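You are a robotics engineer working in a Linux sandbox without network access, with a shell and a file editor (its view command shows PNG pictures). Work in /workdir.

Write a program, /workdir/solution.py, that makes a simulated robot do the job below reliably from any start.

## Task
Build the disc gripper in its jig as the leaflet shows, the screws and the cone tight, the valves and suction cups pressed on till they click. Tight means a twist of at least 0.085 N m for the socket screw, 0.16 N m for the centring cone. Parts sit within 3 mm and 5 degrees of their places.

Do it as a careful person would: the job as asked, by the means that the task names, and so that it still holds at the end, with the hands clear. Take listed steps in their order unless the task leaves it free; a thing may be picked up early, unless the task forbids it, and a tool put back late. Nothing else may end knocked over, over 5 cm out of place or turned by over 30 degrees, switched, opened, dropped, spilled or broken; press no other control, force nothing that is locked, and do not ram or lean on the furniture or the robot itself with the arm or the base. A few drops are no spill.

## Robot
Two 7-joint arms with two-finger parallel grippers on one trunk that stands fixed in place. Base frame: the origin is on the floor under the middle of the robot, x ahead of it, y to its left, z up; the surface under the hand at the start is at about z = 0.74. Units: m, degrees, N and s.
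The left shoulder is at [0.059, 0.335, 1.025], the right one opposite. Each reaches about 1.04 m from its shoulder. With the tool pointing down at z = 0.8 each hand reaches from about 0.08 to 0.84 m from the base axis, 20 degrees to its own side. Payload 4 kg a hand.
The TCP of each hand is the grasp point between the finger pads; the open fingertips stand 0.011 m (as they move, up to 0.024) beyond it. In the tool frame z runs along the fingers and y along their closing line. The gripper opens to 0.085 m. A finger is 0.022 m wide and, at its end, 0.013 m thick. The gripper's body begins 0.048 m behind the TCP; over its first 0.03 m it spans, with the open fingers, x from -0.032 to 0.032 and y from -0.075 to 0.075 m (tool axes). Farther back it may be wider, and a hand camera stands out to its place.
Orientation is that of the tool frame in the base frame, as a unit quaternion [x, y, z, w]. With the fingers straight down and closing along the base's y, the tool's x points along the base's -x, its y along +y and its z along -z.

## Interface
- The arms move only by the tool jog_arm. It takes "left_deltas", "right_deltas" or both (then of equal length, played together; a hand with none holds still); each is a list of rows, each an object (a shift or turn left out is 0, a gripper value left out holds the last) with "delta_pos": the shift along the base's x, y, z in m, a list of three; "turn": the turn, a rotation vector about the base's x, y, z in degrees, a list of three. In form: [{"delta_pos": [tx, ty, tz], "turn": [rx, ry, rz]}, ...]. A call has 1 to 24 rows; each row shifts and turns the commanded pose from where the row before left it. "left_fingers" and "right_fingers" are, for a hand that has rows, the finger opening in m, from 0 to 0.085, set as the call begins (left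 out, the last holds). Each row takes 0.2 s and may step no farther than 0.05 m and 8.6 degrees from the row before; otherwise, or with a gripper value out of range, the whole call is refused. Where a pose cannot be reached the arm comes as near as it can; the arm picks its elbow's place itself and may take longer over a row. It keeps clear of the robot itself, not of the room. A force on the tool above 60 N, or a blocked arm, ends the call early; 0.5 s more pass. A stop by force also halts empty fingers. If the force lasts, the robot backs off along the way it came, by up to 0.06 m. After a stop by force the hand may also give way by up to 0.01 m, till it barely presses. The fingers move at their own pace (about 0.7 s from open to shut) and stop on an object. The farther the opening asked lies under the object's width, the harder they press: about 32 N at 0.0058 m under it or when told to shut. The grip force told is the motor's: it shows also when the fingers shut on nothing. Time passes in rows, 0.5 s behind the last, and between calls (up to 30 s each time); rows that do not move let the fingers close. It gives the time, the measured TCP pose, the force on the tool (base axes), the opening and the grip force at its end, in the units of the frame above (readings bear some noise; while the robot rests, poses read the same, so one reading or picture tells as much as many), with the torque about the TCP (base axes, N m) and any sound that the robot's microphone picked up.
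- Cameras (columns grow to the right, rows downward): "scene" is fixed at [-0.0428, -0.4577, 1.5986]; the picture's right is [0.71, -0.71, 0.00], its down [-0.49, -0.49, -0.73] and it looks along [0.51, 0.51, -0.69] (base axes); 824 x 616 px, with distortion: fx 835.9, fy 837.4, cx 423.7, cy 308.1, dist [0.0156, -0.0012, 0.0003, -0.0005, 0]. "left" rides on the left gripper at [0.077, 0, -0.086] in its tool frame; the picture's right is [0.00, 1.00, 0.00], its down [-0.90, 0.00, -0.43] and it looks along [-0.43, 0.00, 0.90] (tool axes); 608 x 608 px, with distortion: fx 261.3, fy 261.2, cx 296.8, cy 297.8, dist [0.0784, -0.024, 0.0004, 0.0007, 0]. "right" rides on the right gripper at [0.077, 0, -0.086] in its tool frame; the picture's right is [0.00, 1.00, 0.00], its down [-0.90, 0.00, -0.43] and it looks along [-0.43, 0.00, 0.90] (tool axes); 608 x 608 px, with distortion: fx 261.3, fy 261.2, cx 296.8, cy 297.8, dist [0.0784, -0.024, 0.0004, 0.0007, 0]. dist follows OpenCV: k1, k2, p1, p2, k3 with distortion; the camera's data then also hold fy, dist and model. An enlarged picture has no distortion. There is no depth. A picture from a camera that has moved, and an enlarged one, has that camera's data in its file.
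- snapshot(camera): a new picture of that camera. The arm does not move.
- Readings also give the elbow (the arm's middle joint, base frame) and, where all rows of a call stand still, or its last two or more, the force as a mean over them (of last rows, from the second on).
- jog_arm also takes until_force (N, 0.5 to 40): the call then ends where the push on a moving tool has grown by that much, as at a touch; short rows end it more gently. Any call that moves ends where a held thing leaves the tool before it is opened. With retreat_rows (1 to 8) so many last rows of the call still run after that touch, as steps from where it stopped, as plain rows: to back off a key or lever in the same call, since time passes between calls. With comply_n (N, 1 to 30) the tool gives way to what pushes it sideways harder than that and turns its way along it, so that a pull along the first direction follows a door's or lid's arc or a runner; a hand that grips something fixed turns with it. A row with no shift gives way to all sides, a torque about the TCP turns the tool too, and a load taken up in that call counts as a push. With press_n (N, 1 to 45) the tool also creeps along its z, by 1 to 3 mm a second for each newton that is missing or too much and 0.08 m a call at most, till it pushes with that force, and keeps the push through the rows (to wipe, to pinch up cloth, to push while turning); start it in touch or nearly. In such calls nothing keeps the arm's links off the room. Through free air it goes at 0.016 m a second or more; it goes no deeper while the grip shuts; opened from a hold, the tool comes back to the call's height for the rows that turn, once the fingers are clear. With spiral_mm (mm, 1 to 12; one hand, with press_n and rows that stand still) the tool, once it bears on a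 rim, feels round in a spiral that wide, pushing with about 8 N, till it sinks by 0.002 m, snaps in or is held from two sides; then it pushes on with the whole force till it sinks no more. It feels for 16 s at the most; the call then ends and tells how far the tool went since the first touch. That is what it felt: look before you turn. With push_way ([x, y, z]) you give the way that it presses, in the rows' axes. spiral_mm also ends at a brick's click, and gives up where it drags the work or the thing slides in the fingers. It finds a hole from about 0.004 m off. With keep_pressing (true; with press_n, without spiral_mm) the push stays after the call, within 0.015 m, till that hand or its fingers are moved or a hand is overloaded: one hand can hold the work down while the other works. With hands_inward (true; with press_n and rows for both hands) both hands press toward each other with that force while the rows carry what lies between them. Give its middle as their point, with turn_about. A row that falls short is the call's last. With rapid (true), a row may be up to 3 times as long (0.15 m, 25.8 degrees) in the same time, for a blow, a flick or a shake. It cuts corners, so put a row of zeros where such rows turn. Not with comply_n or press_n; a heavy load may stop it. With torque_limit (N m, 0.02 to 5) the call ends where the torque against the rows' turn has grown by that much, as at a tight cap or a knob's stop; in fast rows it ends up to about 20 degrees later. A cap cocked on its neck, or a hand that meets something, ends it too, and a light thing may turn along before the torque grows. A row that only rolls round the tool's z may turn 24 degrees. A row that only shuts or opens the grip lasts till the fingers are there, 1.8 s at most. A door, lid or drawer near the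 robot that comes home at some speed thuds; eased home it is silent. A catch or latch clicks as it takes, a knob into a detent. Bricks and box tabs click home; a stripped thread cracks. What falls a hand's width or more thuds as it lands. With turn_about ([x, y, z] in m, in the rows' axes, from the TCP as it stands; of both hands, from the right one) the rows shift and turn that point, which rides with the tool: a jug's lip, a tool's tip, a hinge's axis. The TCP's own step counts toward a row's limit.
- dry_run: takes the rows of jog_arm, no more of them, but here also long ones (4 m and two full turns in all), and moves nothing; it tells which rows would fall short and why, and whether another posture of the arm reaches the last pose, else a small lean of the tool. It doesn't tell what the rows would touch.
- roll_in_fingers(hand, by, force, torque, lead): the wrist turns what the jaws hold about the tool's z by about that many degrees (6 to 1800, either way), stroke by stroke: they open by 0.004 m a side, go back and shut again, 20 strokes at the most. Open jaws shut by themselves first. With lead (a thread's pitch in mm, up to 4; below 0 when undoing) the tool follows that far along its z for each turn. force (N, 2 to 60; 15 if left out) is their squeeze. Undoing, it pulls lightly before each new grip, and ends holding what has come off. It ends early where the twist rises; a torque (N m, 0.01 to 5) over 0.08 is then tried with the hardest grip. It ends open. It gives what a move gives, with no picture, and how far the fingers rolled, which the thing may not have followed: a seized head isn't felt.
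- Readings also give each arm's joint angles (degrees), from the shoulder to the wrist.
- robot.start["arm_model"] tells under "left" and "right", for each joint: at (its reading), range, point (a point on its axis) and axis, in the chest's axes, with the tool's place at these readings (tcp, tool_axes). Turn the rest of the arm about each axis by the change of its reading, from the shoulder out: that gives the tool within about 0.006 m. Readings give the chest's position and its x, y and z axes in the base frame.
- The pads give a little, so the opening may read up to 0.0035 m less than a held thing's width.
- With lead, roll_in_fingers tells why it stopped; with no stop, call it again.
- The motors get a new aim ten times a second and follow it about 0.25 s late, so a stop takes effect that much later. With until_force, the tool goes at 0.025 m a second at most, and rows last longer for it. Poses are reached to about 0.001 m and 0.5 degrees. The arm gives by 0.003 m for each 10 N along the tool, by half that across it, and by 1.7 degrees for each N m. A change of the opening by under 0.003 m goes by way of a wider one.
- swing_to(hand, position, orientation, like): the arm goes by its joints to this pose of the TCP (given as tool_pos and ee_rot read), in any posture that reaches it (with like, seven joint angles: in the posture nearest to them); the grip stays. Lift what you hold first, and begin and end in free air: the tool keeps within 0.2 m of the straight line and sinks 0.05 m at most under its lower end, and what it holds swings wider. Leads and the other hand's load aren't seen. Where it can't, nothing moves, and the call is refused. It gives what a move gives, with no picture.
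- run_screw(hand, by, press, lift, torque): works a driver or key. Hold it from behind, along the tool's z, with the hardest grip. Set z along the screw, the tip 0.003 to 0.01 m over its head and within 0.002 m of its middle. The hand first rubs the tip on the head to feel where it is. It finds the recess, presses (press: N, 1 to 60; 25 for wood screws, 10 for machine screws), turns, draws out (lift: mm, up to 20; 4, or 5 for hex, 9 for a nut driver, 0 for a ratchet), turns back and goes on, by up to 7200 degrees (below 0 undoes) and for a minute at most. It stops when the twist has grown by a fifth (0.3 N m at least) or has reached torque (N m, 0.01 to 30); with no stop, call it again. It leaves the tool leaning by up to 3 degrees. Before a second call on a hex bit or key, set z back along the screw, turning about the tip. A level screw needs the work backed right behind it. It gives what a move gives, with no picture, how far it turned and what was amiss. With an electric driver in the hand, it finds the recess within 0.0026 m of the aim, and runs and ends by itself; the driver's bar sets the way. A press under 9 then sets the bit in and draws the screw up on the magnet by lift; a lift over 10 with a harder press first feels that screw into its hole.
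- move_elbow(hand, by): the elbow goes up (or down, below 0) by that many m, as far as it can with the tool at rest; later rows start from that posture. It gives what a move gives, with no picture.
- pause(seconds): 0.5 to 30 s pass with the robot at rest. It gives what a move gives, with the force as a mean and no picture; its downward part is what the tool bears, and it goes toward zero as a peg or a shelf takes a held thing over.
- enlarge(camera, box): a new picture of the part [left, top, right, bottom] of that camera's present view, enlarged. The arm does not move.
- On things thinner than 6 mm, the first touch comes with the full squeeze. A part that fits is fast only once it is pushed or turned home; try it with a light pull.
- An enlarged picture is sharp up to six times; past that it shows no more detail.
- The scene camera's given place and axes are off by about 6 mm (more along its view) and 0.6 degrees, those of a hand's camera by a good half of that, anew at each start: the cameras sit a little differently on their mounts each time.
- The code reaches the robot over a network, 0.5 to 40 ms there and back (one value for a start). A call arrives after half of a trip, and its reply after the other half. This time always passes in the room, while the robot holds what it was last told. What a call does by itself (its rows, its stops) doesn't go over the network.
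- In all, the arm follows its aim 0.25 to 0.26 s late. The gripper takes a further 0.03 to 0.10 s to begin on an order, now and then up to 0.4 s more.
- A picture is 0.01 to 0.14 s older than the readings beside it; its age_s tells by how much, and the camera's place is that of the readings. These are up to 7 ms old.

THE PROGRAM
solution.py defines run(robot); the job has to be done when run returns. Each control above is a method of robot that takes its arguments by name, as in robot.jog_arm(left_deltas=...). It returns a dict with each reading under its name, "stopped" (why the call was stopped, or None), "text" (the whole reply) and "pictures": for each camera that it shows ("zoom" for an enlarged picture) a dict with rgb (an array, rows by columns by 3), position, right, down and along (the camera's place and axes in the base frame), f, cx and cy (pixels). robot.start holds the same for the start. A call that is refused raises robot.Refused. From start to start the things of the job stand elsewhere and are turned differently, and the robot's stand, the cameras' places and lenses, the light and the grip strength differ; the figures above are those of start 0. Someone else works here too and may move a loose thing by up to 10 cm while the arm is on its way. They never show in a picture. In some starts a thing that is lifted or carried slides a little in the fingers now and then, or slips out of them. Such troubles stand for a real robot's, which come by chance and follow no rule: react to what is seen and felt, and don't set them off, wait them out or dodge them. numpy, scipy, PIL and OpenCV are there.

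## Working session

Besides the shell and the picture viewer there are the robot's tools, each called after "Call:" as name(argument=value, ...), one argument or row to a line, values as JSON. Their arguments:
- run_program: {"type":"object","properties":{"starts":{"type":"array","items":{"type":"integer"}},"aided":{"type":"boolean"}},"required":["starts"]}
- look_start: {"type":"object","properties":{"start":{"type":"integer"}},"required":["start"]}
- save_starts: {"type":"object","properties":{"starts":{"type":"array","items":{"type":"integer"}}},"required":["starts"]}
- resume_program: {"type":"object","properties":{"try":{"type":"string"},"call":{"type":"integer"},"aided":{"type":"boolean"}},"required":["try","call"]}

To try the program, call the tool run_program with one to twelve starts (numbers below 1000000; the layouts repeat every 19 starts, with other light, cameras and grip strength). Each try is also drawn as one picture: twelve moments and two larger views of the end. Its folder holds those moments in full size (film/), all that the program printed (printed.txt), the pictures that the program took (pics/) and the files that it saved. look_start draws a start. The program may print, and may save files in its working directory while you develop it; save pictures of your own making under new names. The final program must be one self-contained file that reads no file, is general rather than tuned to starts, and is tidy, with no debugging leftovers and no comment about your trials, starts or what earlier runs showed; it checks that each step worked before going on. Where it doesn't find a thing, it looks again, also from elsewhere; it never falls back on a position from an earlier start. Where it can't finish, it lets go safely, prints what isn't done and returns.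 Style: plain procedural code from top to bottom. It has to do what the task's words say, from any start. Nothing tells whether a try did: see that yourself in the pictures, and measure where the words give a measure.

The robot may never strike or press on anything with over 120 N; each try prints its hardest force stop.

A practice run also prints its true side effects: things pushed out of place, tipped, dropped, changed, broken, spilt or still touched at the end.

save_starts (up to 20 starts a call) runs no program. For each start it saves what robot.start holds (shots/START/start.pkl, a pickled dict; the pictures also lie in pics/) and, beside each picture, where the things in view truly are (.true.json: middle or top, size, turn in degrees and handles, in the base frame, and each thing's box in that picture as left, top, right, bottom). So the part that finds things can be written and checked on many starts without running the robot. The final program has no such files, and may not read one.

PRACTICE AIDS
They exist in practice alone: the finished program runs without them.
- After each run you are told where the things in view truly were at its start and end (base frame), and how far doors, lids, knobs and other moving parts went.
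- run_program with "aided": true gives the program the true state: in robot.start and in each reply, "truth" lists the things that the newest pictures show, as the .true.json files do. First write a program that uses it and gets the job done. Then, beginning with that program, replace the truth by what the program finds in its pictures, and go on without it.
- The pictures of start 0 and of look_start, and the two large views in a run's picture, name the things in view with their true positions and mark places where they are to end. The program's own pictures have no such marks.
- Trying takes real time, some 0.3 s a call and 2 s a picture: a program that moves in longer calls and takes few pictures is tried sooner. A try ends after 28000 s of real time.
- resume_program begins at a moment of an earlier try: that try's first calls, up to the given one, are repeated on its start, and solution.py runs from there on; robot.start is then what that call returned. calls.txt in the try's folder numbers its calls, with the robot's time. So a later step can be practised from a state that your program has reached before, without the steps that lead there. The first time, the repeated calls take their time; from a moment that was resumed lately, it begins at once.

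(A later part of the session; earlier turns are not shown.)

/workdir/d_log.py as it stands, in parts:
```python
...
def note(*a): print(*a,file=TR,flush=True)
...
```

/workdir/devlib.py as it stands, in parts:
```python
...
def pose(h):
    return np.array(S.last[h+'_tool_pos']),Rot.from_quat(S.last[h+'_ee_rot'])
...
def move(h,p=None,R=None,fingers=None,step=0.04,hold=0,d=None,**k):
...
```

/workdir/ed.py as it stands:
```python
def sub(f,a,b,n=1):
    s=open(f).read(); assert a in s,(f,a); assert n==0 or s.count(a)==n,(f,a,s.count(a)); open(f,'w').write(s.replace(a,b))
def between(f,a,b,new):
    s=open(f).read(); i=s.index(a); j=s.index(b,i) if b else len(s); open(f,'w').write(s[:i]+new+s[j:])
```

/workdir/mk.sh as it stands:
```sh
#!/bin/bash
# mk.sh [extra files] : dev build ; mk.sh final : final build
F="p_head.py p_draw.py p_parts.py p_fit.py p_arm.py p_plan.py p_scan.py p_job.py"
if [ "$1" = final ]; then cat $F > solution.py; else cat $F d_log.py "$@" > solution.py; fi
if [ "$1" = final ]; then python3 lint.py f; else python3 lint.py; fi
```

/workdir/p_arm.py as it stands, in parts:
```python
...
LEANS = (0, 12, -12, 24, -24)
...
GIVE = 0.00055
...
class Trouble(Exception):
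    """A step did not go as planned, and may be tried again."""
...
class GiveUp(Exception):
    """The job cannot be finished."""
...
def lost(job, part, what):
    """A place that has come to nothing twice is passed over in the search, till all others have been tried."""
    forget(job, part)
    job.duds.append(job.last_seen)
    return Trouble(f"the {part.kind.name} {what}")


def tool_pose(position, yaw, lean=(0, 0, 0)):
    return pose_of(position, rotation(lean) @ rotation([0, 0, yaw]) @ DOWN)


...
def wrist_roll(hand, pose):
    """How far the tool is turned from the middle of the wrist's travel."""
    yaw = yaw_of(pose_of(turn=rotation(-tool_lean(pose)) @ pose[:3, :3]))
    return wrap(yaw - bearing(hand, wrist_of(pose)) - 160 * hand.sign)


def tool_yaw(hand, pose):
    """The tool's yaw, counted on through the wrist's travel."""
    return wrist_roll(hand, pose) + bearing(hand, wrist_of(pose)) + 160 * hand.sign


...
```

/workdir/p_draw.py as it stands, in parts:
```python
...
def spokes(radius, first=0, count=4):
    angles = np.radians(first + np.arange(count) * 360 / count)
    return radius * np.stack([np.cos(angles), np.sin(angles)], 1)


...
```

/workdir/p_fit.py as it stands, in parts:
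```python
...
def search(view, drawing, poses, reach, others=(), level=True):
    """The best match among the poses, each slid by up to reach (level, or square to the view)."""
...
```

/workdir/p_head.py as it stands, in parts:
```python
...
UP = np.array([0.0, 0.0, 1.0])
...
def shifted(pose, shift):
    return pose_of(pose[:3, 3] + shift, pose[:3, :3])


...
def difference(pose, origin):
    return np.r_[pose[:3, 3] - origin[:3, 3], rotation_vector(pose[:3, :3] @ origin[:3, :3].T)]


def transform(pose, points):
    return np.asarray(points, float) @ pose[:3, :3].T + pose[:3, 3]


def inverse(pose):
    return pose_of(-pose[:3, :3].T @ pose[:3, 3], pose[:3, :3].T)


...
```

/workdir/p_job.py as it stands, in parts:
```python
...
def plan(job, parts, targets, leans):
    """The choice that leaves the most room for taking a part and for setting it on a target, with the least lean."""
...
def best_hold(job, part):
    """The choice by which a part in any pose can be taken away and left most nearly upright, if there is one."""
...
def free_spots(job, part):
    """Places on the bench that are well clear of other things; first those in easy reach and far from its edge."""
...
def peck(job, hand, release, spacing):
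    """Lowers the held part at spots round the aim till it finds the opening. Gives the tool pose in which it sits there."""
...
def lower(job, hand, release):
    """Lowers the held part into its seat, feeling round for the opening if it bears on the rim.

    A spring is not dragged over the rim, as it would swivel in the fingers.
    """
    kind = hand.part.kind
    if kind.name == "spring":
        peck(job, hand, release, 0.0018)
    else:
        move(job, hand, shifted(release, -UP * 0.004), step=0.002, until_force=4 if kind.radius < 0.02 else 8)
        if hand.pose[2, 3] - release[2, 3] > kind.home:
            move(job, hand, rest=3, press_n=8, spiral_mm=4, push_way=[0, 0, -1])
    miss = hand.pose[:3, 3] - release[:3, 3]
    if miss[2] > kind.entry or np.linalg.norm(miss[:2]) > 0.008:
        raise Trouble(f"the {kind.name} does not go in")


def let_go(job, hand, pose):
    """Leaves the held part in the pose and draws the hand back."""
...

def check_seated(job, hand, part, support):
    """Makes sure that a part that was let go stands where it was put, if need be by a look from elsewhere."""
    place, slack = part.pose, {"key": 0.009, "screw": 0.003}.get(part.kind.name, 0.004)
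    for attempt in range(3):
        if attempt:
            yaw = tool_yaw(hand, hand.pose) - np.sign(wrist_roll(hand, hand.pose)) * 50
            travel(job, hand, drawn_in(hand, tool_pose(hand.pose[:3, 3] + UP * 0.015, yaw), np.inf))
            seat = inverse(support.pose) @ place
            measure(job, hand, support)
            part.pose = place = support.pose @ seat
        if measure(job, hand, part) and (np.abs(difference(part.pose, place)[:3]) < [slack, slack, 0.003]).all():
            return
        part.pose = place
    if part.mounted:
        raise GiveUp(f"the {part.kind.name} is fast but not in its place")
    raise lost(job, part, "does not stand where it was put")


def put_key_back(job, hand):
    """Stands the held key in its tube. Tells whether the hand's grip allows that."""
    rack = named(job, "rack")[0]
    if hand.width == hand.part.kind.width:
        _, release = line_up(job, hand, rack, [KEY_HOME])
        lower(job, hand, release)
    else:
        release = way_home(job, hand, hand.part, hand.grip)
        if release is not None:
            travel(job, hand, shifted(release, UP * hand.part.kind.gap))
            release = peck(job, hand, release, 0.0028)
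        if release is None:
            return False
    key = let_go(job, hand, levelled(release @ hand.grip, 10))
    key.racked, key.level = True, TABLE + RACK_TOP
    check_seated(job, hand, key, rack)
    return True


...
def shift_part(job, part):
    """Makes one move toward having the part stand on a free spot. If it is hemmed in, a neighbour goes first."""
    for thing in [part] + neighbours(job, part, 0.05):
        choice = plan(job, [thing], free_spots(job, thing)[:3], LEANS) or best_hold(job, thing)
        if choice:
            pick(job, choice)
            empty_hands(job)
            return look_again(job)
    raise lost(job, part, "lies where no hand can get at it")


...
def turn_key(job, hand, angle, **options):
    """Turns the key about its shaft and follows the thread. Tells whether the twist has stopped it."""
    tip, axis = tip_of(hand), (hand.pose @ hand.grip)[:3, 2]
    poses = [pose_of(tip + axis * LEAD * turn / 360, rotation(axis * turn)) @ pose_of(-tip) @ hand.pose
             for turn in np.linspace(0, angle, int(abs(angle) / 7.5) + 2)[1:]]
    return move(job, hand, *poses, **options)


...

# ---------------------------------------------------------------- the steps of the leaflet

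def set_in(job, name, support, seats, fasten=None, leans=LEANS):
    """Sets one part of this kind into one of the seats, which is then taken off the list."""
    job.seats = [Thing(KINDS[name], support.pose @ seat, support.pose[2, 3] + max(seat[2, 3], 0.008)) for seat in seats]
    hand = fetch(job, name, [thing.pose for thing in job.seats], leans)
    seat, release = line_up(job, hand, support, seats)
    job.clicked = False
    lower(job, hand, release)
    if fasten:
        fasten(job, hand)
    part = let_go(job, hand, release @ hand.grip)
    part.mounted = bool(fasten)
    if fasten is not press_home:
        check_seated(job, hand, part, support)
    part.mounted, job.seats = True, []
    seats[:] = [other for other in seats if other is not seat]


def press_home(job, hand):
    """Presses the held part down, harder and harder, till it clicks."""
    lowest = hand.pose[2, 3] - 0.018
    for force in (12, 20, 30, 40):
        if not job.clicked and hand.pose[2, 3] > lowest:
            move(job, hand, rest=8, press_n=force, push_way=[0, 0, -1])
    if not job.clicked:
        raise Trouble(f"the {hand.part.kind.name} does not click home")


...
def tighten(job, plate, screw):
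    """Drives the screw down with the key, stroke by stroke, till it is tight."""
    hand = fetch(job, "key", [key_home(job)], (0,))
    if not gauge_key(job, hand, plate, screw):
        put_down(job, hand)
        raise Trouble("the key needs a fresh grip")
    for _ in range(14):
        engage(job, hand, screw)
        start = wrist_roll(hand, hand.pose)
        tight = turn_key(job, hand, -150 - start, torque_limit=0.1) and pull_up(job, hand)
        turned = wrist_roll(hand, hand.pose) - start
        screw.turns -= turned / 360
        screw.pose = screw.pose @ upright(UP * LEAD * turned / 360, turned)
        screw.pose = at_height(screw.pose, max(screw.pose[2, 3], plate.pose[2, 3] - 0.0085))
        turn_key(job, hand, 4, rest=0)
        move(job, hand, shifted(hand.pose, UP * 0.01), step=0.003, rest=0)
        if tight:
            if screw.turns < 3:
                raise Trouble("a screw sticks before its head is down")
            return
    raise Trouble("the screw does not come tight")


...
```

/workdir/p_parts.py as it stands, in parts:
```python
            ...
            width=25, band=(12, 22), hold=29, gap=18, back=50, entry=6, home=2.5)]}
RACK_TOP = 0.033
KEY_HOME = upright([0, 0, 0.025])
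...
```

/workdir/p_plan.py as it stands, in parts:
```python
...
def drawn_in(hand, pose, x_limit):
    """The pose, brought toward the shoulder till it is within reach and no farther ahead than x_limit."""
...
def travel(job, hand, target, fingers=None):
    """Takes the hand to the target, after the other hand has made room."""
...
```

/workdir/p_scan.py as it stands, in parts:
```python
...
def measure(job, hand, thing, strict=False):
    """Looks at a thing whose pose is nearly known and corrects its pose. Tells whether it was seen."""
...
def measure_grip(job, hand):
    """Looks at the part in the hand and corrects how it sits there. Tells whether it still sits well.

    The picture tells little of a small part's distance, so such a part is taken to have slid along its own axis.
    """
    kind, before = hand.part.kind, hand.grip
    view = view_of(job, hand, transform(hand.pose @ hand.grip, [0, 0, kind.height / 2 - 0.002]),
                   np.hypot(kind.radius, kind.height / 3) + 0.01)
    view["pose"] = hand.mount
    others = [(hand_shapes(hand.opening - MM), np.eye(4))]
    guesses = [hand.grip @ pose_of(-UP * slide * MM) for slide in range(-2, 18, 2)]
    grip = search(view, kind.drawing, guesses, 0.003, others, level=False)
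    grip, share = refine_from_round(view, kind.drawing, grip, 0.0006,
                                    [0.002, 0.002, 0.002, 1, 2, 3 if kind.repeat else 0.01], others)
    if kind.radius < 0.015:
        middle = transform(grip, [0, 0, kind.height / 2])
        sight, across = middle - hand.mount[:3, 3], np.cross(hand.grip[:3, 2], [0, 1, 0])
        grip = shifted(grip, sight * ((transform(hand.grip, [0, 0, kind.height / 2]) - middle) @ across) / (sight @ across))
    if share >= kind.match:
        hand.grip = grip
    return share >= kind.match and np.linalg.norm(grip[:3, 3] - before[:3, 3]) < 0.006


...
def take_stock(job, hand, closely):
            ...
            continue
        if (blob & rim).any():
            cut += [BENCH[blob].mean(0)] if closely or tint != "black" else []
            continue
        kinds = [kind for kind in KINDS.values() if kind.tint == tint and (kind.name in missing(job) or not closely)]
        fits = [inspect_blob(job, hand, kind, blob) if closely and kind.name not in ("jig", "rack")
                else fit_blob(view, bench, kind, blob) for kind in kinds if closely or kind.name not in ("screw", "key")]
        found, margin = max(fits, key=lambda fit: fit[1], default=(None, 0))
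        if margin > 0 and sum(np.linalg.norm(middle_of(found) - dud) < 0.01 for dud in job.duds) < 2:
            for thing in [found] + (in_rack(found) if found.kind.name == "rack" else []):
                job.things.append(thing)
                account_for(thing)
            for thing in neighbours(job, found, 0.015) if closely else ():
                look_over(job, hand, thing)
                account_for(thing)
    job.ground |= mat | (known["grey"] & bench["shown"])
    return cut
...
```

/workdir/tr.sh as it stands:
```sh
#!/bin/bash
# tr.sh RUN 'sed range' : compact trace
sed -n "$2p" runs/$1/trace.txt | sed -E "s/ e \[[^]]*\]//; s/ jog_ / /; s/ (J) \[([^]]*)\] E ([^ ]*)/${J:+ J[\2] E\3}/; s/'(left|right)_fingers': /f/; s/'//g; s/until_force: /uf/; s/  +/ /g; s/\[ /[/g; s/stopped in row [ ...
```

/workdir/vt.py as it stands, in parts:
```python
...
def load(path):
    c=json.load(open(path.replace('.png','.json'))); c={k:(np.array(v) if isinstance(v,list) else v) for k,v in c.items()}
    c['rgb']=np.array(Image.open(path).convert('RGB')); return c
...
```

View /tmp/a.png

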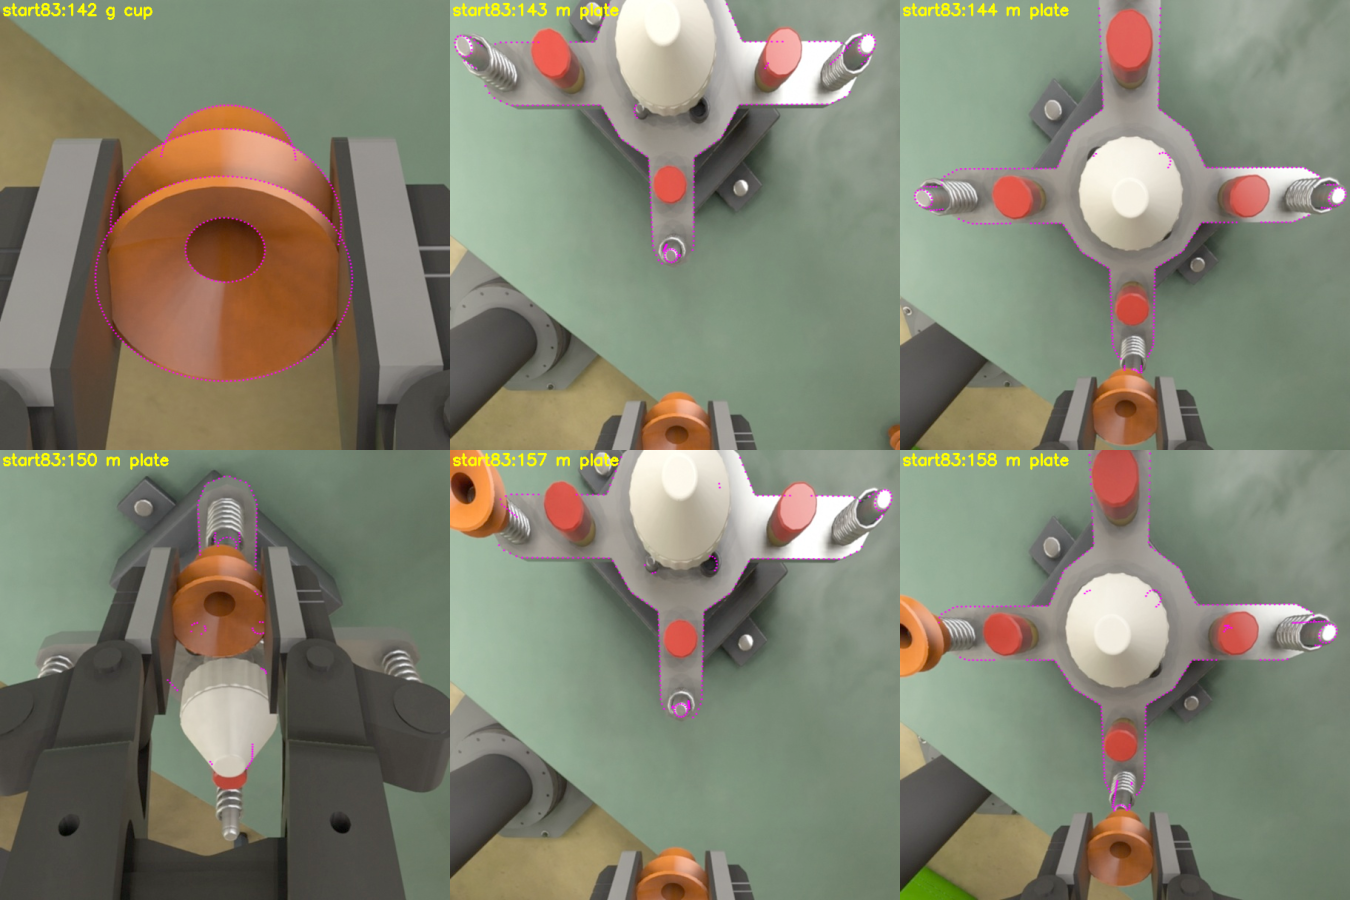

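```bash
cd /workdir && cat > pf.py <<'E'
import sys,re,glob
nums=lambda s:[float(x) for x in re.findall(r'-?\d+\.?\d*(?:e-?\d+)?',s)]
from collections import Counter
C=Counter()
for r in sum([sorted(glob.glob(f'runs/{a}*')) for a in sys.argv[1:]],[]):
    try: T=open(r+'/trace.txt').read().split('\n')
    except: continue
    cur=None
    for i,l in enumerate(T):
        w=l.split()
        if w[:1]==['grip']: cur=w[1]; G=nums(l); P=[]; sp=False; z0=None; nd=0; sn=False
        if cur not in('cup','valve'): continue
        if l.startswith('#') and 'press_n' in l:
            z=nums(l[l.index('}'):])
            if 'spiral' in l: sp=True; z0=z[2]; sn='snap' in l
            else: P.append((nums(l[l.index('press_n'):])[0],z[2],z[7:10],'snap' in l))
        elif l.startswith('#') and 'until_force' in l and z0 is None: z0=nums(l[l.index('}'):])[2]; sn='snap' in l
        if w[:1]==['depth']:
            nd+=1
            if nd==1: D=nums(l)[:3]
            if nd==2:
                key=(cur,'spiral' if sp else 'direct',P[-1][0] if P else 0,P[-1][3] if P else sn); C[key]+=1
                if P and P[-1][0]>=20: print(r[5:],cur,'S' if sp else '-','gx',G[7],'sw',G[5],'D',D,*[f"| {p[0]:.0f}:{p[1]-z0:.1f} ({(p[2][0]**2+p[2][1]**2)**.5:.1f},{p[2][2]:.0f}){'*'*p[3]}" for p in P])
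                cur=None
for k in sorted(C): print(k,C[k])
E
python3 pf.py 03 02
```

```text
030_start58 valve - gx -0.3 sw 0.1 D [0.0, 0.0, -0.2] | 12:-2.7 (1.3,12) | 20:-5.8 (3.1,20)*
030_start59 cup S gx -2.0 sw -0.1 D [-1.8, 3.6, -0.0] | 12:-3.2 (3.1,13) | 20:-4.6 (5.7,19)*
030_start60 cup - gx 0.2 sw 0.2 D [0.0, 0.0, 1.4] | 12:-4.8 (4.3,13) | 20:-6.3 (5.4,20) | 30:-11.7 (7.3,27)*
030_start62 cup - gx 2.0 sw -0.0 D [0.0, 0.0, -4.0] | 12:-3.0 (2.9,11) | 20:-4.8 (5.1,20)*
030_start63 cup - gx 0.0 sw -0.2 D [0.0, 0.0, -0.9] | 12:-4.8 (2.2,11) | 20:-5.4 (2.6,19) | 30:-8.1 (3.7,28)*
030_start64 valve - gx -1.7 sw -0.1 D [0.0, 0.0, -4.0] | 12:-1.3 (1.4,12) | 20:-3.3 (2.0,19)*
030_start64 cup - gx 1.3 sw -0.3 D [0.0, 0.0, -4.0] | 12:-2.2 (4.7,10) | 20:-3.5 (4.6,18)*
030_start66 cup - gx -4.8 sw -0.0 D [0.0, 0.0, -4.0] | 12:-1.6 (2.8,11) | 20:-1.5 (1.7,18) | 30:-6.3 (3.1,29)*
035_start69 valve - gx 0.0 sw 0.5 D [0.0, 0.0, -1.4] | 12:-3.1 (0.3,12) | 20:-3.6 (2.7,19)*
035_start71 valve - gx 3.7 sw -0.1 D [0.0, 0.0, 4.8] | 12:-7.5 (2.6,11) | 20:-9.4 (4.3,20)*
035_start71 cup - gx 1.7 sw -0.0 D [0.0, -0.0, 5.2] | 12:-7.2 (6.7,8) | 20:-8.8 (11.1,19)*
035_start72 cup - gx 0.3 sw -0.0 D [-0.0, 0.0, -0.7] | 12:-5.0 (1.7,10) | 20:-7.2 (2.9,20)*
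035_start73 cup - gx 1.2 sw -0.0 D [-0.0, -0.0, 3.2] | 12:-2.3 (3.6,12) | 20:-13.8 (6.2,18)*
035_start74 cup - gx -0.4 sw 0.0 D [0.0, 0.0, -0.4] | 12:-3.7 (2.5,12) | 20:-6.1 (2.3,18)*
035_start74 cup - gx -0.7 sw 0.2 D [-0.0, 0.0, -0.3] | 12:-4.8 (1.4,12) | 20:-6.9 (0.8,19)*
035_start74 cup - gx -1.6 sw -0.1 D [-0.0, -0.0, 3.8] | 12:-4.7 (3.4,8) | 20:-12.5 (2.6,16) | 30:-20.8 (3.7,29) | 40:-36.6 (1.8,30)
035_start74 cup - gx 1.9 sw -0.0 D [0.0, -0.0, 4.7] | 12:-3.0 (4.7,11) | 20:-15.6 (3.4,12) | 30:-23.8 (3.0,30) | 40:-40.5 (0.1,24)
036_start75 cup S gx 0.9 sw -0.2 D [-4.2, -4.1, -3.4] | 12:-2.6 (3.2,13) | 20:-3.0 (5.8,20) | 30:-7.6 (9.2,28)*
036_start76 valve S gx 2.4 sw -0.4 D [-7.6, -4.4, -5.0] | 12:-1.4 (0.9,12) | 20:-3.0 (2.9,20) | 30:-3.6 (4.0,28) | 40:-3.7 (8.1,40)
036_start76 cup S gx 0.5 sw 0.3 D [-4.2, 2.8, -2.1] | 12:-4.5 (2.2,11) | 20:-7.0 (4.4,19)*
036_start78 valve S gx -0.5 sw 0.0 D [-0.5, 9.0, 0.2] | 12:-1.3 (1.7,10) | 20:-0.7 (3.8,20) | 30:-3.5 (8.3,31) | 40:-3.7 (10.8,39)
036_start78 cup - gx -0.9 sw 0.2 D [0.0, -0.0, 0.0] | 12:-3.0 (3.1,11) | 20:-3.3 (5.5,20) | 30:-13.9 (7.6,24)*
036_start79 cup S gx -1.9 sw -0.0 D [2.5, -3.7, 0.0] | 12:-2.3 (1.3,12) | 20:-4.3 (3.1,20) | 30:-6.9 (5.5,29)*
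036_start79 cup S gx -1.4 sw -0.1 D [-3.4, -3.3, -2.3] | 12:-1.2 (2.0,12) | 20:-4.0 (2.4,19) | 30:-5.8 (3.4,28) | 40:-16.9 (6.7,37)
036_start80 cup - gx 1.5 sw -0.1 D [0.5, 2.4, -0.7] | 12:-4.9 (4.2,10) | 20:-6.2 (5.3,19) | 30:-9.2 (8.7,29)*
036_start80 cup S gx -1.0 sw 0.2 D [5.4, -4.5, -2.2] | 12:-1.8 (4.2,12) | 20:-3.2 (5.3,19)*
039_start81 cup - gx -3.8 sw -0.1 D [-0.0, 0.0, 0.6] | 12:-5.5 (2.9,12) | 20:-5.7 (5.6,20) | 30:-9.9 (7.4,28)*
039_start83 valve S gx -1.8 sw -0.1 D [-2.6, 1.8, 0.4] | 12:-1.4 (4.9,12) | 20:-2.8 (6.6,19) | 30:-6.6 (11.7,30)*
039_start83 cup S gx 1.4 sw -0.1 D [3.9, 2.2, -8.9] | 12:-0.4 (3.2,11) | 20:-2.5 (1.4,18) | 30:-5.9 (6.8,30) | 40:-26.2 (2.8,31)
039_start83 cup S gx 1.4 sw 0.0 D [-4.6, -5.0, -2.7] | 12:-2.6 (3.5,13) | 20:-3.6 (5.4,21) | 30:-10.0 (8.7,24) | 40:-39.0 (4.5,22)*
039_start84 cup - gx -8.1 sw -0.5 D [-0.0, -0.0, -4.0] | 12:-2.5 (4.5,12) | 20:-3.5 (5.7,20) | 30:-4.6 (8.7,30) | 40:-14.9 (9.8,38)*
039_start85 valve S gx 1.5 sw 0.2 D [1.6, 0.9, -1.9] | 12:-2.4 (2.5,11) | 20:-3.6 (4.5,19)*
039_start85 cup - gx -2.1 sw 0.5 D [0.0, -0.0, 2.2] | 12:-12.0 (1.4,4) | 20:-14.8 (6.1,19)*
039_start86 valve - gx 0.2 sw -0.5 D [-0.0, 0.0, -2.4] | 12:-1.3 (0.3,13) | 20:-3.1 (1.8,19) | 30:-4.1 (4.8,29)*
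039_start86 cup - gx -1.0 sw -0.3 D [-0.0, 0.0, 0.2] | 12:-5.2 (4.5,10) | 20:-6.6 (5.3,19) | 30:-8.4 (6.6,29) | 40:-12.3 (10.2,37)*
039_start86 cup - gx 5.9 sw -0.0 D [0.0, 0.0, -1.7] | 12:-2.5 (2.7,12) | 20:-2.5 (5.0,20) | 30:-4.3 (7.3,28) | 40:-6.9 (10.1,39)*
039_start87 valve S gx 2.3 sw -0.5 D [-3.3, 4.0, -4.8] | 12:-2.6 (4.4,12) | 20:-3.5 (6.2,20)*
039_start88 valve - gx -1.2 sw 0.7 D [0.0, 0.0, -1.2] | 12:-0.3 (0.8,12) | 20:-0.8 (2.0,19) | 30:-3.5 (3.8,28)*
039_start89 cup - gx 0.3 sw 0.0 D [-0.0, -0.0, -4.0] | 12:-1.7 (5.3,12) | 20:-3.9 (5.6,20) | 30:-6.0 (8.3,29)*
039_start90 cup S gx -1.4 sw 0.4 D [3.3, -3.8, -2.4] | 12:-1.1 (2.5,11) | 20:-1.2 (4.0,20) | 30:-4.8 (6.7,29)*
039_start91 cup - gx 0.3 sw 0.1 D [-0.0, -0.0, -0.1] | 12:-6.0 (2.5,12) | 20:-6.0 (1.7,19) | 30:-11.2 (3.1,28)*
039_start91 cup - gx 0.1 sw -0.1 D [0.0, 0.0, -0.7] | 12:-6.0 (4.1,13) | 20:-6.6 (6.6,20)*
039_start92 valve - gx -1.1 sw 0.3 D [0.0, -0.0, 0.3] | 12:-1.6 (2.4,11) | 20:-1.8 (4.0,19) | 30:-2.9 (6.8,29)*
020_start16 valve S gx -0.6 sw -0.0 D [2.2, 0.9, 0.1] | 12:-0.4 (1.4,12) | 20:-0.7 (2.2,20) | 30:-1.1 (2.7,30)*
028_start60 valve - gx -0.5 sw 0.1 D [0.0, 0.0, -4.0] | 12:-5.1 (1.3,12) | 20:-5.0 (3.1,19) | 30:-9.3 (3.5,30) | 40:-16.3 (9.1,41)
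028_start62 valve - gx -1.4 sw 0.3 D [0.0, 0.0, 3.9] | 12:-3.2 (0.9,12) | 20:-4.0 (2.2,20)*
028_start67 cup - gx 0.7 sw -0.1 D [0.0, 0.0, 5.9] | 12:-6.6 (5.2,10) | 20:-9.3 (10.9,20)*
028_start68 cup - gx 1.4 sw -0.3 D [0.0, 0.0, 6.0] | 12:-3.5 (9.1,10) | 20:-9.7 (9.7,20)*
('cup', 'direct', 12.0, True) 81
('cup', 'direct', 20.0, True) 11
('cup', 'direct', 30.0, True) 8
('cup', 'direct', 40.0, False) 2
('cup', 'direct', 40.0, True) 3
('cup', 'spiral', 0, True) 20
('cup', 'spiral', 12.0, True) 6
('cup', 'spiral', 20.0, True) 3
('cup', 'spiral', 30.0, True) 3
('cup', 'spiral', 40.0, False) 2
('cup', 'spiral', 40.0, True) 1
('valve', 'direct', 12.0, True) 92
('valve', 'direct', 20.0, True) 5
('valve', 'direct', 30.0, True) 3
('valve', 'direct', 40.0, False) 1
('valve', 'spiral', 0, True) 35
('valve', 'spiral', 12.0, True) 21
('valve', 'spiral', 20.0, True) 2
('valve', 'spiral', 30.0, True) 2
('valve', 'spiral', 40.0, False) 2
```

```bash
cd /workdir && python3 - <<'E'
import json,glob
for f in sorted(glob.glob('shots/*/pics/*scene*.true.json'))[:6]:
    d=json.load(open(f))
    L=d if isinstance(d,list) else d.get('things',d)
    for t in (L if isinstance(L,list) else L.values()):
        s=json.dumps(t)
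        if 'screw' in s[:60] or 'rack' in s[:60] or 'stand' in s[:60]: print(s[:260])
    print()
E
grep -h "measure screw" runs/039_*/trace.txt | awk '{print}' | grep -v UNSEEN | grep " 76[0-9]\.\?[0-9]* *\]" | head -8; grep -h "grip screw" runs/03[69]_*/trace.txt | cut -c1-100 | head -50
```

```text
{"name": "socket screw", "centre": [0.588, -0.17, 0.775], "size": [0.01, 0.01, 0.022], "yaw": -90.0, "tilt": 0, "foot_top_z": [0.764, 0.786], "box": [621, 420, 630, 433]}
{"name": "socket screw", "centre": [0.588, -0.21, 0.775], "size": [0.01, 0.01, 0.022], "yaw": -90.0, "tilt": 0, "foot_top_z": [0.764, 0.786], "box": [648, 440, 657, 452]}

{"name": "socket screw", "centre": [0.688, -0.22, 0.775], "size": [0.01, 0.01, 0.022], "yaw": -90.0, "tilt": 0, "foot_top_z": [0.764, 0.786], "box": [516, 350, 522, 360]}
{"name": "socket screw", "centre": [0.688, -0.26, 0.775], "size": [0.01, 0.01, 0.022], "yaw": -90.0, "tilt": 0, "foot_top_z": [0.764, 0.786], "box": [532, 363, 538, 374]}

{"name": "socket screw", "centre": [0.588, -0.17, 0.775], "size": [0.01, 0.01, 0.022], "yaw": -90.0, "tilt": 0, "foot_top_z": [0.764, 0.786], "box": [558, 421, 569, 437]}
{"name": "socket screw", "centre": [0.588, -0.21, 0.775], "size": [0.01, 0.01, 0.022], "yaw": -90.0, "tilt": 0, "foot_top_z": [0.764, 0.786], "box": [583, 446, 594, 463]}

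{"name": "socket screw", "centre": [0.588, -0.12, 0.775], "size": [0.01, 0.01, 0.022], "yaw": -90.0, "tilt": 0, "foot_top_z": [0.764, 0.786], "box": [576, 366, 584, 377]}
{"name": "socket screw", "centre": [0.588, -0.16, 0.775], "size": [0.01, 0.01, 0.022], "yaw": -90.0, "tilt": 0, "foot_top_z": [0.764, 0.786], "box": [598, 385, 606, 395]}

{"name": "socket screw", "centre": [0.688, -0.17, 0.775], "size": [0.01, 0.01, 0.022], "yaw": -90.0, "tilt": 0, "foot_top_z": [0.764, 0.786], "box": [508, 371, 515, 382]}
{"name": "socket screw", "centre": [0.688, -0.21, 0.775], "size": [0.01, 0.01, 0.022], "yaw": -90.0, "tilt": 0, "foot_top_z": [0.764, 0.786], "box": [514, 393, 522, 404]}

{"name": "socket screw", "centre": [0.688, -0.17, 0.775], "size": [0.01, 0.01, 0.022], "yaw": -90.0, "tilt": 0, "foot_top_z": [0.764, 0.786]}
{"name": "socket screw", "centre": [0.688, -0.21, 0.775], "size": [0.01, 0.01, 0.022], "yaw": -90.0, "tilt": 0, "foot_top_z": [0.764, 0.786]}

  measure screw 96 [ 0.1 -2.1 -1.7  0.   0.  -0. ] [688.5 -69.6 764. ] 0.83 
  measure screw 101 [ 1.1 -3.5 -0.2  0.   0.   0. ] [ 689.5 -111.7  764. ] 0.75 
  measure screw 20 [-2.8 -6.1 -2.   0.   0.  -0. ] [ 587.3 -172.4  764. ] 0.72 
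  measure screw 25 [ 0.6 -3.3 -1.1  0.  -0.  -0. ] [ 590.7 -209.8  764. ] 0.85 
  measure screw 22 [-2.7 -3.  -1.  -0.   0.   0. ] [ 736.1 -271.5  764. ] 0.76 
  measure screw 27 [ 0.8  0.5 -0.3  0.   0.   0. ] [ 739.5 -308.3  764. ] 0.83 
  measure screw 24 [ 0.3 -0.6 -1.2  0.   0.  -0. ] [ 638.4 -170.4  764. ] 0.8 
  measure screw 29 [-0.6 -4.  -0.1  0.  -0.   0. ] [ 637.6 -214.4  764. ] 0.86 
  grip screw 21 [-0.1 -1.1  0.7  3.3 -0.3  0. ] [-0.2 -1.1 36.4] 0.82 
  grip screw 26 [-0.1 -0.3 -0.1  0.8 -0.5 -0. ] [ 4.2 -0.3 37.1] 0.9 
  grip screw 22 [-0.1  0.1 -0.8 -0.3 -0.7 -0. ] [ 0.4  0.1 34. ] 0.88 
  grip screw 27 [-0.2  0.3 -0.7 -0.9 -0.2 -0. ] [ 5.1  0.3 35.1] 0.88 
  grip screw 27 [-0.1 -0.2 -1.7  0.5 -0.6  0. ] [-1.5 -0.1 35.9] 0.86 
  grip screw 32 [-0.5 -0.6 -2.1  1.7 -0.3  0. ] [ 1.9 -0.5 38. ] 0.89 
  grip screw 25 [-0.2 -0.6 -1.5  1.9 -1.1  0. ] [-1.2 -0.6 35.4] 0.85 
  grip screw 30 [-0.4  1.  -1.8 -2.6 -0.  -0. ] [ 2.1  1.  37.9] 0.86 
  grip screw 20 [ 0.   0.3 -3.7 -0.8  0.2 -0. ] [-3.5  0.3 36.5] 0.88 
  grip screw 25 [-0.1  0.2 -0.9 -0.3  0.5  0. ] [ 2.8  0.2 38.4] 0.89 
  grip screw 20 [-0.1 -0.5  4.3  1.5 -0.4  0. ] [ 2.3 -0.5 36.2] 0.9 
  grip screw 25 [-0.7  1.3 -3.7 -3.8  0.6  0. ] [ 0.9  1.3 37.5] 0.87 
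  grip screw 32 [ 0.1 -0.2 -0.9  0.6  0.4 -0. ] [-2.4 -0.2 38.1] 0.85 
  grip screw 97 [-0.1  0.1 -1.1 -0.2 -0.4  0. ] [-1.   0.1 35.8] 0.85 
  grip screw 102 [ 0.  -0.6  0.1  1.6  0.2  0. ] [ 3.5 -0.6 38.5] 0.88 
  grip screw 21 [ 0.   0.1  1.4 -0.2  0.  -0. ] [ 0.1  0.1 36.8] 0.86 
  grip screw 26 [ 0.  -1.6 -0.3  4.4  0.4 -0. ] [ 3.3 -1.6 38.6] 0.76 
  grip screw 23 [-0.2  0.1  0.  -0.4 -1.  -0. ] [ 1.2  0.2 33.6] 0.89 
  grip screw 28 [-0.4 -0.6 -2.1  1.7  0.4  0. ] [ 2.5 -0.7 37.1] 0.86 
  grip screw 25 [-0.2  0.  -0.  -0.  -0.8 -0. ] [-0.2  0.  35.5] 0.89 
  grip screw 30 [ 0.4  0.2  1.7 -0.8  0.1 -0. ] [ 6.   0.2 37.1] 0.95 
  grip screw 30 [ 0.1 -0.6 -4.3  2.3  0.4 -0. ] [-3.7 -0.9 36.5] 0.87 
  grip screw 37 [-0.   0.2  1.7  0.3 -0.2 -0. ] [-0.3  0.2 37.6] 0.65 
  grip screw 42 [-0.3 -0.2 -1.3  1.1 -0.2 -0. ] [ 1.9 -0.4 39.1] 0.84 
  grip screw 55 [ 0.2 -1.2  0.9  3.7  1.  -0. ] [-1.5 -1.4 38.8] 0.71 
  grip screw 23 [-0.1 -0.3 -0.9  1.  -0.3 -0. ] [-0.4 -0.3 35.1] 0.86 
  grip screw 28 [ 0.1 -0.4  0.7  1.2 -0.5  0. ] [ 5.  -0.4 36.9] 0.86 
  grip screw 30 [ 0.1  0.4  6.5 -1.1  0.7  0. ] [-1.8  0.4 45.1] 0.63 UNSEEN
  grip screw 35 [-0.1  0.7  0.4 -2.4 -0.3  0. ] [-0.   0.7 35.8] 0.84 
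  grip screw 40 [ 0.  -0.1  0.5  0.2 -0.3  0. ] [ 5.3 -0.1 36.1] 0.9 
  grip screw 401 [-0.2 -0.7 -2.7  2.1 -0.8  0. ] [-1.8 -0.7 35.2] 0.83 
  grip screw 26 [ 0.   0.4 -3.1 -0.9  0.2  0. ] [-2.1  0.3 35.5] 0.81 
  grip screw 31 [-0.4 -1.2 -1.   3.1 -0.7 -0. ] [ 3.7 -1.2 36.6] 0.83 
  grip screw 21 [ 0.1 -0.4 -1.4  1.2  0.4 -0. ] [-2.1 -0.4 37.2] 0.82 
  grip screw 26 [-0.1  1.1 -0.5 -2.9  0.   0. ] [ 3.8  1.1 37.3] 0.79 
  grip screw 30 [-0.1 -1.1 -7.8  3.2 -0.6  0. ] [-5.  -1.1 34.4] 0.86 UNSEEN
  grip screw 35 [-0.1 -0.4  0.9  1.1 -0.6 -0. ] [-0.1 -0.4 36.3] 0.91 
  grip screw 40 [-0.2 -1.3 -1.9  3.9  0.9 -0. ] [ 3.  -1.3 37. ] 0.86 
  grip screw 21 [ 0.   0.6 -1.2 -1.5  0.2 -0. ] [-1.8  0.6 36.8] 0.83 
  grip screw 26 [-0.4  0.2 -1.2 -0.5 -0.5  0. ] [ 3.7  0.2 36.2] 0.91 
  grip screw 26 [-0.   0.1 -0.6 -0.1 -0.2  0. ] [-2.   0.  37.6] 0.89 
  grip screw 31 [-0.4  0.4 -2.1 -1.   0.3 -0. ] [ 1.6  0.3 38.4] 0.86 
```

```bash
cd /workdir && cat > ft.py <<'E'
import sys,re,glob,numpy as np
nums=lambda s:[float(x) for x in re.findall(r'-?\d+\.?\d*(?:e-?\d+)?',s)]
D={}
for r in sum([sorted(glob.glob(f'runs/{a}*')) for a in sys.argv[1:]],[]):
    try: T=open(r+'/trace.txt').read().split('\n')
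    except: continue
    for i,l in enumerate(T):
        if l.startswith('=='): k=l.split()[1]; lean=nums(l)[2] if len(nums(l))>3 else 99
        if "'until_force': 3}" in l and 'TOUCH' in l and "'until_force': 6}" in T[i-1] and lean==0:
            z=nums(l[l.index('}'):]); o=float(re.search(r' o (\S+)',l).group(1)); tip=24-13*(o/.085)**2.8
            D.setdefault((k,round((z[2]-tip-740)/33)),[]).append((z[2]-tip,z[2]+z[6]-tip,z[9]))
for k,v in D.items(): v=np.array(v); print(k,len(v),v.mean(0).round(2),v.std(0).round(2))
E
python3 ft.py 030 035 036 039; python3 - <<'E'
import json,glob
d=json.load(open(sorted(glob.glob('/workdir/shots/*/pics/*scene*.true.json'))[0]))
L=d if isinstance(d,list) else d.get('things',d)
for t in L: print(t['name'],t.get('foot_top_z'),t.get('size'))
E
```

```text
('screw', 1) 32 [7.7234e+02 7.7234e+02 7.1000e-01] [0.61 0.61 0.54]
('valve', 0) 128 [7.4034e+02 7.4034e+02 4.9000e-01] [0.67 0.67 0.54]
('cup', 0) 113 [7.4009e+02 7.4009e+02 5.6000e-01] [0.63 0.63 0.57]
('spring', 0) 128 [7.4034e+02 7.4034e+02 4.1000e-01] [0.56 0.56 0.58]
('screw', 0) 8 [7.401e+02 7.401e+02 4.400e-01] [0.49 0.49 0.53]
('plate', 0) 23 [740.   740.     0.74] [0.58 0.58 0.54]
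('cone', 0) 1 [7.4084e+02 7.4084e+02 4.0000e-01] [0. 0. 0.]
wrist block [0.74, 0.79] [0.056, 0.056, 0.05]
cross plate [0.74, 0.779] [0.127, 0.127, 0.039]
coil spring [0.74, 0.762] [0.014, 0.014, 0.022]
coil spring [0.74, 0.762] [0.014, 0.014, 0.022]
coil spring [0.74, 0.762] [0.014, 0.014, 0.022]
coil spring [0.74, 0.762] [0.014, 0.014, 0.022]
socket screw [0.764, 0.786] [0.01, 0.01, 0.022]
socket screw [0.764, 0.786] [0.01, 0.01, 0.022]
centring cone [0.74, 0.788] [0.037, 0.037, 0.048]
red air valve [0.74, 0.764] [0.015, 0.015, 0.024]
red air valve [0.74, 0.764] [0.015, 0.015, 0.024]
red air valve [0.74, 0.764] [0.015, 0.015, 0.024]
red air valve [0.74, 0.764] [0.015, 0.015, 0.024]
suction cup [0.74, 0.762] [0.025, 0.025, 0.022]
suction cup [0.74, 0.762] [0.025, 0.025, 0.022]
suction cup [0.74, 0.762] [0.025, 0.025, 0.022]
```

```bash
cd /workdir && python3 rep.py 039_start81 | cut -c1-700 | head -12; n=$(grep -n "TROUBLE" runs/039_start82/trace.txt | head -1 | cut -d: -f1); W=200 ./tr.sh 039_start82 $((n-22)),$((n)) T
```

```text
039_start81 t=1862.9 scans 63 strokes 16/16 |valve(r,room 1.4,1.4,lean 0) 
  !!#34 89.1 the valve is in the way of the fingers <valve 13 [518. 100.1 752. ] tilt 0 head -158 lv 0.74 area 272 1.2> |(r,room 1.2,1.2,lean 0) 
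  !!#44 117.1 the valve is in the way of the fingers <valve 16 [515.7 100. 752. ] tilt 0 head -69 lv 0.74 area 283 1.0> <valve 18 [518. 100.5 752. ] tilt 0 head 160 lv 0.74 area 232 1.0> <valve 20 [517.2 101.7 752. ] tilt 0 head -97 lv 0.74 area 396 1.1> <valve 22 [517.1 101.8 752. ] tilt 0 head -119 lv 0.74 area 810 1.2> <valve 31 [517.2 102.8 757. ] tilt 0 head -105 lv 0.745 area 594 1.6> <valve 33 [516.5 101.1 752. ] tilt 0 head 180 lv 0.74 area 249 1.3> <valve 45 [515.9 102.1 752. ] tilt 0 head 96 lv 0.74 area 295 1.3> | 
  !!#110 235.9 the valve is in the way of the fingers <valve 48 [517. 100.4 752. ] tilt 0 head -150 lv 0.74 area 266 1.3> | 
  !!#120 262.9 the valve is in the way of the fingers <valve 51 [518. 100.2 752. ] tilt 0 head 141 lv 0.74 area 404 0.8> <valve 53 [515.7 99.4 752. ] tilt 0 head 130 lv 0.74 area 220 0.7> <valve 55 [516.2 99.2 752. ] tilt 0 head -67 lv 0.74 area 737 1.3> <valve 57 [517. 100.1 752. ] tilt 0 head 174 lv 0.74 area 770 1.6> <valve 66 [517.6 99.9 752. ] tilt 0 head -75 lv 0.74 area 615 1.3> <valve 68 [518.3 101.1 752. ] tilt 0 head -168 lv 0.74 area 253 1.2> <valve 80 [517.9 101.8 752. ] tilt 0 head -137 lv 0.74 area 352 1.2> |(r,room 1.9,1.9,lean 0) 
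  !!#186 383.0 the valve is in the way of the fingers <valve 83 [518.5 99.9 752. ] tilt 0 head 150 lv 0.74 area 244 1.2> |(r,room 1.3,1.3,lean 0) <valve 86 [463.6 -154.2 752. ] tilt 0 head -13 lv 0.74 area 250 1.0> |block spiral |plate |screw spiral |(r,room 3.8,3.8,lean 12) mscrew:101[1.1,-3.5,-0.2]0.75 spiral |key |cone mcone:160[-0.1,-1.1,-3.3]0.78 |valve spiral | mvalve:167[1.8,-3.6,-0.8]0.88 spiral | | |spring mspring:183[2.4,0.0,-3.1]0.82 | gspring:185[-0.1,0.0,4.5,0.1,-0.3,0.0]0.78 | mplate:191[1.6,3.2,0.2]0.93 |(l,room 3.9,3.9,lean 12) |cup spiral | |(l,room 12.1,12.1,lean 12) gcup:208[0.5,-0.0,-2.2,0.1,-0.1,0.0]0.92 mplate:210[-1.4,-1.0,-0.6]0.56 UNSEEN p30 |(l,room 4.2,4.2,lean 12)
   low: mplate=0.56 mspring=0.6
#208 540.3 r [468.6 38.5 813.9] y-17 F [-0.3, 0.5, 1.5] T [0.09, 0.11, 0.02] o 0.0155 43.8 
#209 545.8 r {torque_limit: 0.1} [468.6 38.5 813.4] y-194 F [-1.8, -0.1, 0.5] T [-0.05, 0.17, -0.01] o 0.0155 43.9 
#210 548.6 r {torque_limit: 0.1} [468.9 38.7 813.2] y-268 F [-0.9, 2.2, -0.2] T [0.15, 0.05, 0.01] o 0.0155 43.9 
#211 549.3 r [468.9 38.8 813.2] y-264 F [-0.2, 2.1, -0.3] T [0.12, -0.03, -0.01] o 0.0155 44.3 
#212 550.9 r [468.9 38.6 823.2] y-264 F [0.1, -1.0, -0.6] T [0.0, 0.0, -0.02] o 0.0155 43.7 
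#213 556.3 r [472.8 41.6 822.7] y-81 F [-0.5, 0.2, -1.1] T [-0.01, -0.03, 0.0] o 0.0155 43.7 
#214 560.2 r [474.9 42.8 822.4] y32 F [0.1, 0.1, -1.1] T [0.04, 0.0, -0.02] o 0.0155 44.2 
 tip 61 [0.29 -0. 101.62] 0.92
 head 62 [-0.6 -0.1 -0. -0. -0. -111.9] [467.7 38.5 818.4] 0.74
#216 562.8 r [467.7 38.5 821.4] y41 F [0.6, 0.1, -1.1] T [0.0, 0.01, -0.01] o 0.0155 43.3 
#217 565.6 r [467.5 38.5 813. ] y41 F [-0.6, 1.2, -0.7] T [0.16, 0.02, 0.0] o 0.0155 44.2 
#218 571.2 r {torque_limit: 0.1} [467.6 38.3 812.5] y-136 F [1.2, -0.1, 0.9] T [0.08, -0.05, 0.01] o 0.0155 43.6 
#219 573.0 r {torque_limit: 0.1} [467.9 38.7 812.4] y-171 F [0.6, 0.8, 1.1] T [0.06, -0.01, -0.01] o 0.0155 43.5 [the torque grew by the amount asked; ]
#220 574.3 r [467.7 38.7 812.4] y-174 F [-0.7, -0.7, 2.6] T [0.0, 0.01, 0.06] o 0.0155 43.7 
#221 575.7 r [467.7 38.7 812.4] y-176 F [0.3, -0.1, 2.1] T [0.0, -0.14, 0.09] o 0.0155 43.1 
#222 577.0 r [467.8 38.7 812.4] y-178 F [0.9, 1.0, 0.0] T [0.14, -0.17, 0.17] o 0.0155 43.6 
#223 577.8 r [467.7 38.9 812.7] y-175 F [0.1, 0.5, 0.2] T [0.01, 0.03, 0.0] o 0.0155 43.9 
#224 579.4 r [467.7 38.9 822.7] y-175 F [-0.7, -1.9, -5.1] T [-0.13, 0.02, 0.0] o 0.0155 43.6 
 handle 63 [-1.42 0. 102.73] 
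#226 585.4 r [488.3 -0.3 846. ] y-3 F [0.6, -0.6, -0.8] T [0.01, -0.04, 0.01] o 0.0155 43.6 
#227 586.8 r [488.9 -1.1 846.3] y0 F [-0.2, 0.4, -0.4] T [0.0, 0.04, -0.01] o 0.0155 44.3 
 measure plate 64 [5.6 -1.5 0.6 0. 0. -3.4] [466.8 18.5 803.1] 0.16 UNSEEN
!! TROUBLE the plate is not seen
```

```bash
cd /workdir && cat > ed20.py <<'E'
from ed import *
sub('p_parts.py','RACK_TOP = 0.033','RACK_TOP = 0.032')
between('p_scan.py','''    The picture tells little of a small part's distance, so such a part is taken''','''    kind, before = hand.part.kind''',
'''    The picture tells little of a small part's distance, so such a part is taken to have slid along its own axis;
    only a screw that seems but little off is taken to sit aside instead.
    """
''')
between('p_scan.py','''        middle = transform(grip, [0, 0, kind.height / 2])
        sight, across''','''    if share >= kind.match:
        hand.grip = grip''',
'''        middle, expected = (transform(pose, [0, 0, kind.height / 2]) for pose in (grip, before))
        sight, axis = middle - hand.mount[:3, 3], before[:3, 2]
        aside, slid = (shifted(grip, sight * ((expected - middle) @ normal) / (sight @ normal))
                       for normal in (axis, np.cross(axis, [0, 1, 0])))
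        grip = aside if kind.name == "screw" and (before - slid)[:3, 3] @ axis < 0.004 else slid
''')
sub('p_scan.py','- dud) < 0.01 for','- dud) < 0.015 for')
between('p_job.py','''    A spring is not dragged over the rim''','''    miss = hand.pose[:3, 3] - release''',
'''    A spring or a screw is not dragged over the rim, as it would swivel in the fingers.
    """
    kind = hand.part.kind
    if kind.name not in ("spring", "screw"):
        move(job, hand, shifted(release, -UP * 0.004), step=0.002, until_force=4 if kind.radius < 0.02 else 8)
    elif peck(job, hand, release, 0.26 * kind.radius) is None:
        raise Trouble(f"the {kind.name} finds no opening")
    if hand.pose[2, 3] - release[2, 3] > kind.home:
        move(job, hand, rest=3, press_n=8, spiral_mm=4, push_way=[0, 0, -1])
''')
between('p_job.py','def check_seated(','def put_key_back(',
'''def check_seated(job, hand, part, support):
    """Makes sure that a part that was let go stands where it was put, if need be by a look from elsewhere."""
    place, slack, sightings = part.pose, {"key": 0.009, "screw": 0.003}.get(part.kind.name, 0.004), []
    for attempt in range(3):
        if attempt:
            yaw = tool_yaw(hand, hand.pose) - np.sign(wrist_roll(hand, hand.pose)) * 50
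            travel(job, hand, drawn_in(hand, tool_pose(hand.pose[:3, 3] + UP * 0.015, yaw), np.inf))
            seat = inverse(support.pose) @ place
            measure(job, hand, support)
            part.pose = place = support.pose @ seat
        if measure(job, hand, part):
            if (np.abs(difference(part.pose, place)[:3]) < [slack, slack, 0.003]).all():
                return
            sightings.append(part.pose)
        part.pose = place
    if part.mounted:
        raise GiveUp(f"the {part.kind.name} is fast but not in its place")
    if sightings and not part.racked:
        part.pose = sightings[0]
        raise Trouble(f"the {part.kind.name} stands askew")
    raise lost(job, part, "does not stand where it was put")


''')
sub('p_job.py','''    part.mounted = bool(fasten)
''','''    part.mounted, part.level = bool(fasten), job.seats[0].level
''')
sub('p_job.py','''        choice = plan(job, [thing], free_spots(job, thing)[:3], LEANS) or best_hold(job, thing)
        if choice:
''','''        choice = plan(job, [thing], free_spots(job, thing)[:3], LEANS)
        if choice is None or choice.room < 0.002:
            choice = max(filter(None, (choice, best_hold(job, thing))), key=lambda option: option.room, default=None)
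        if choice:
''')
between('p_job.py','def press_home(','    if not job.clicked:\n',
'''def press_home(job, hand):
    """Presses the held part down till it clicks. Where it binds, the hand yields sideways, stirs and presses harder."""
    lowest = hand.pose[2, 3] - 0.016
    for force, stir in ((12, 0), (12, 0.0012), (18, 0.0012), (24, 0.0012), (30, 0.0012)):
        if not job.clicked and hand.pose[2, 3] > lowest:
            eased = shifted(hand.pose, np.multiply(job.reply[hand.side + "_force"], [1, 1, 0]) * GIVE / 2)
            ring = [shifted(eased, np.r_[offset, 0]) for offset in spokes(stir, 0, 6)]
            move(job, hand, *ring, eased, rest=6, press_n=force, push_way=[0, 0, -1])
''')
sub('p_job.py','''        turn_key(job, hand, 4, rest=0)
        move(job, hand, shifted(hand.pose, UP * 0.01), step=0.003, rest=0)
''','''        draw_out(job, hand, 7 if tight else 4)
''')
sub('p_job.py','''

# ---------------------------------------------------------------- the steps of the leaflet
''','''

def draw_out(job, hand, play):
    """Turns the key back by its play and lifts it. If the work's weight hangs on it, it is rocked and lifted again."""
    for angle in (play, 2, -4, 5, -6, 3):
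        turn_key(job, hand, angle, rest=0)
        move(job, hand, shifted(hand.pose, UP * 0.01), step=0.003, rest=3)
        if job.reply[hand.side + "_force"][2] > -2.7:
            return
        move(job, hand, shifted(hand.pose, -UP * 0.01), step=0.002, rest=0)
    let_go(job, hand, hand.pose @ hand.grip)
    raise GiveUp("the key sticks in a screw")


# ---------------------------------------------------------------- the steps of the leaflet
''')
E
python3 ed20.py && ./mk.sh && grep -n "def spokes" -A6 p_draw.py && grep -n "\.level" p_*.py | cut -c1-170
```

```text
build ok
40:def spokes(radius, first=0, count=4):
41-    angles = np.radians(first + np.arange(count) * 360 / count)
42-    return radius * np.stack([np.cos(angles), np.sin(angles)], 1)
43-
44-
45-def peg(radius, bottom, top, at, chamfer=1.0):
46-    return lathe([(radius, bottom), (radius, top - chamfer), (radius - chamfer, top)], at, rings=[2])
p_job.py:115:    heights = np.minimum(corners[..., 2] - part.level, transform(rest @ inverse(part.pose), corners)[..., 2])
p_job.py:212:    gap = pad_height(grasp, hand.opening) - part.level
p_job.py:343:    key.racked, key.level = True, TABLE + RACK_TOP
p_job.py:399:    if part.level > TABLE or not is_standing(part):
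p_job.py:605:    part.mounted, part.level = bool(fasten), job.seats[0].level
p_plan.py:46:    points = points[points[:, 2] > part.level + 0.002]
p_plan.py:47:    return apart_from(points, part.kind, part.pose) if part.level > TABLE else points
p_scan.py:123:        thing.pose = laid_on(view, thing.kind, project(view, middle_of(thing)), thing.level, turn)
p_scan.py:206:    found, area = fit_anyhow(job, view_of(job, hand, middle_of(part), size_in_view(part.kind)), part, [part.level])
```

```bash
cd /workdir && cat > x_stick.py <<'E'


@wrapped
def _draw_out(inner,job,hand,play):
    if play==7:
        turn_key(job,hand,1.5,rest=0); move(job,hand,shifted(hand.pose,UP*0.01),step=0.003,rest=3)
        f=job.reply[hand.side+"_force"][2]; note('  STICKTEST',f)
        if f>-2.7: return
        move(job,hand,shifted(hand.pose,-UP*0.01),step=0.002,rest=0); play=5.5
    return inner(job,hand,play)
E
./mk.sh x_stick.py
```

```text
build ok
```

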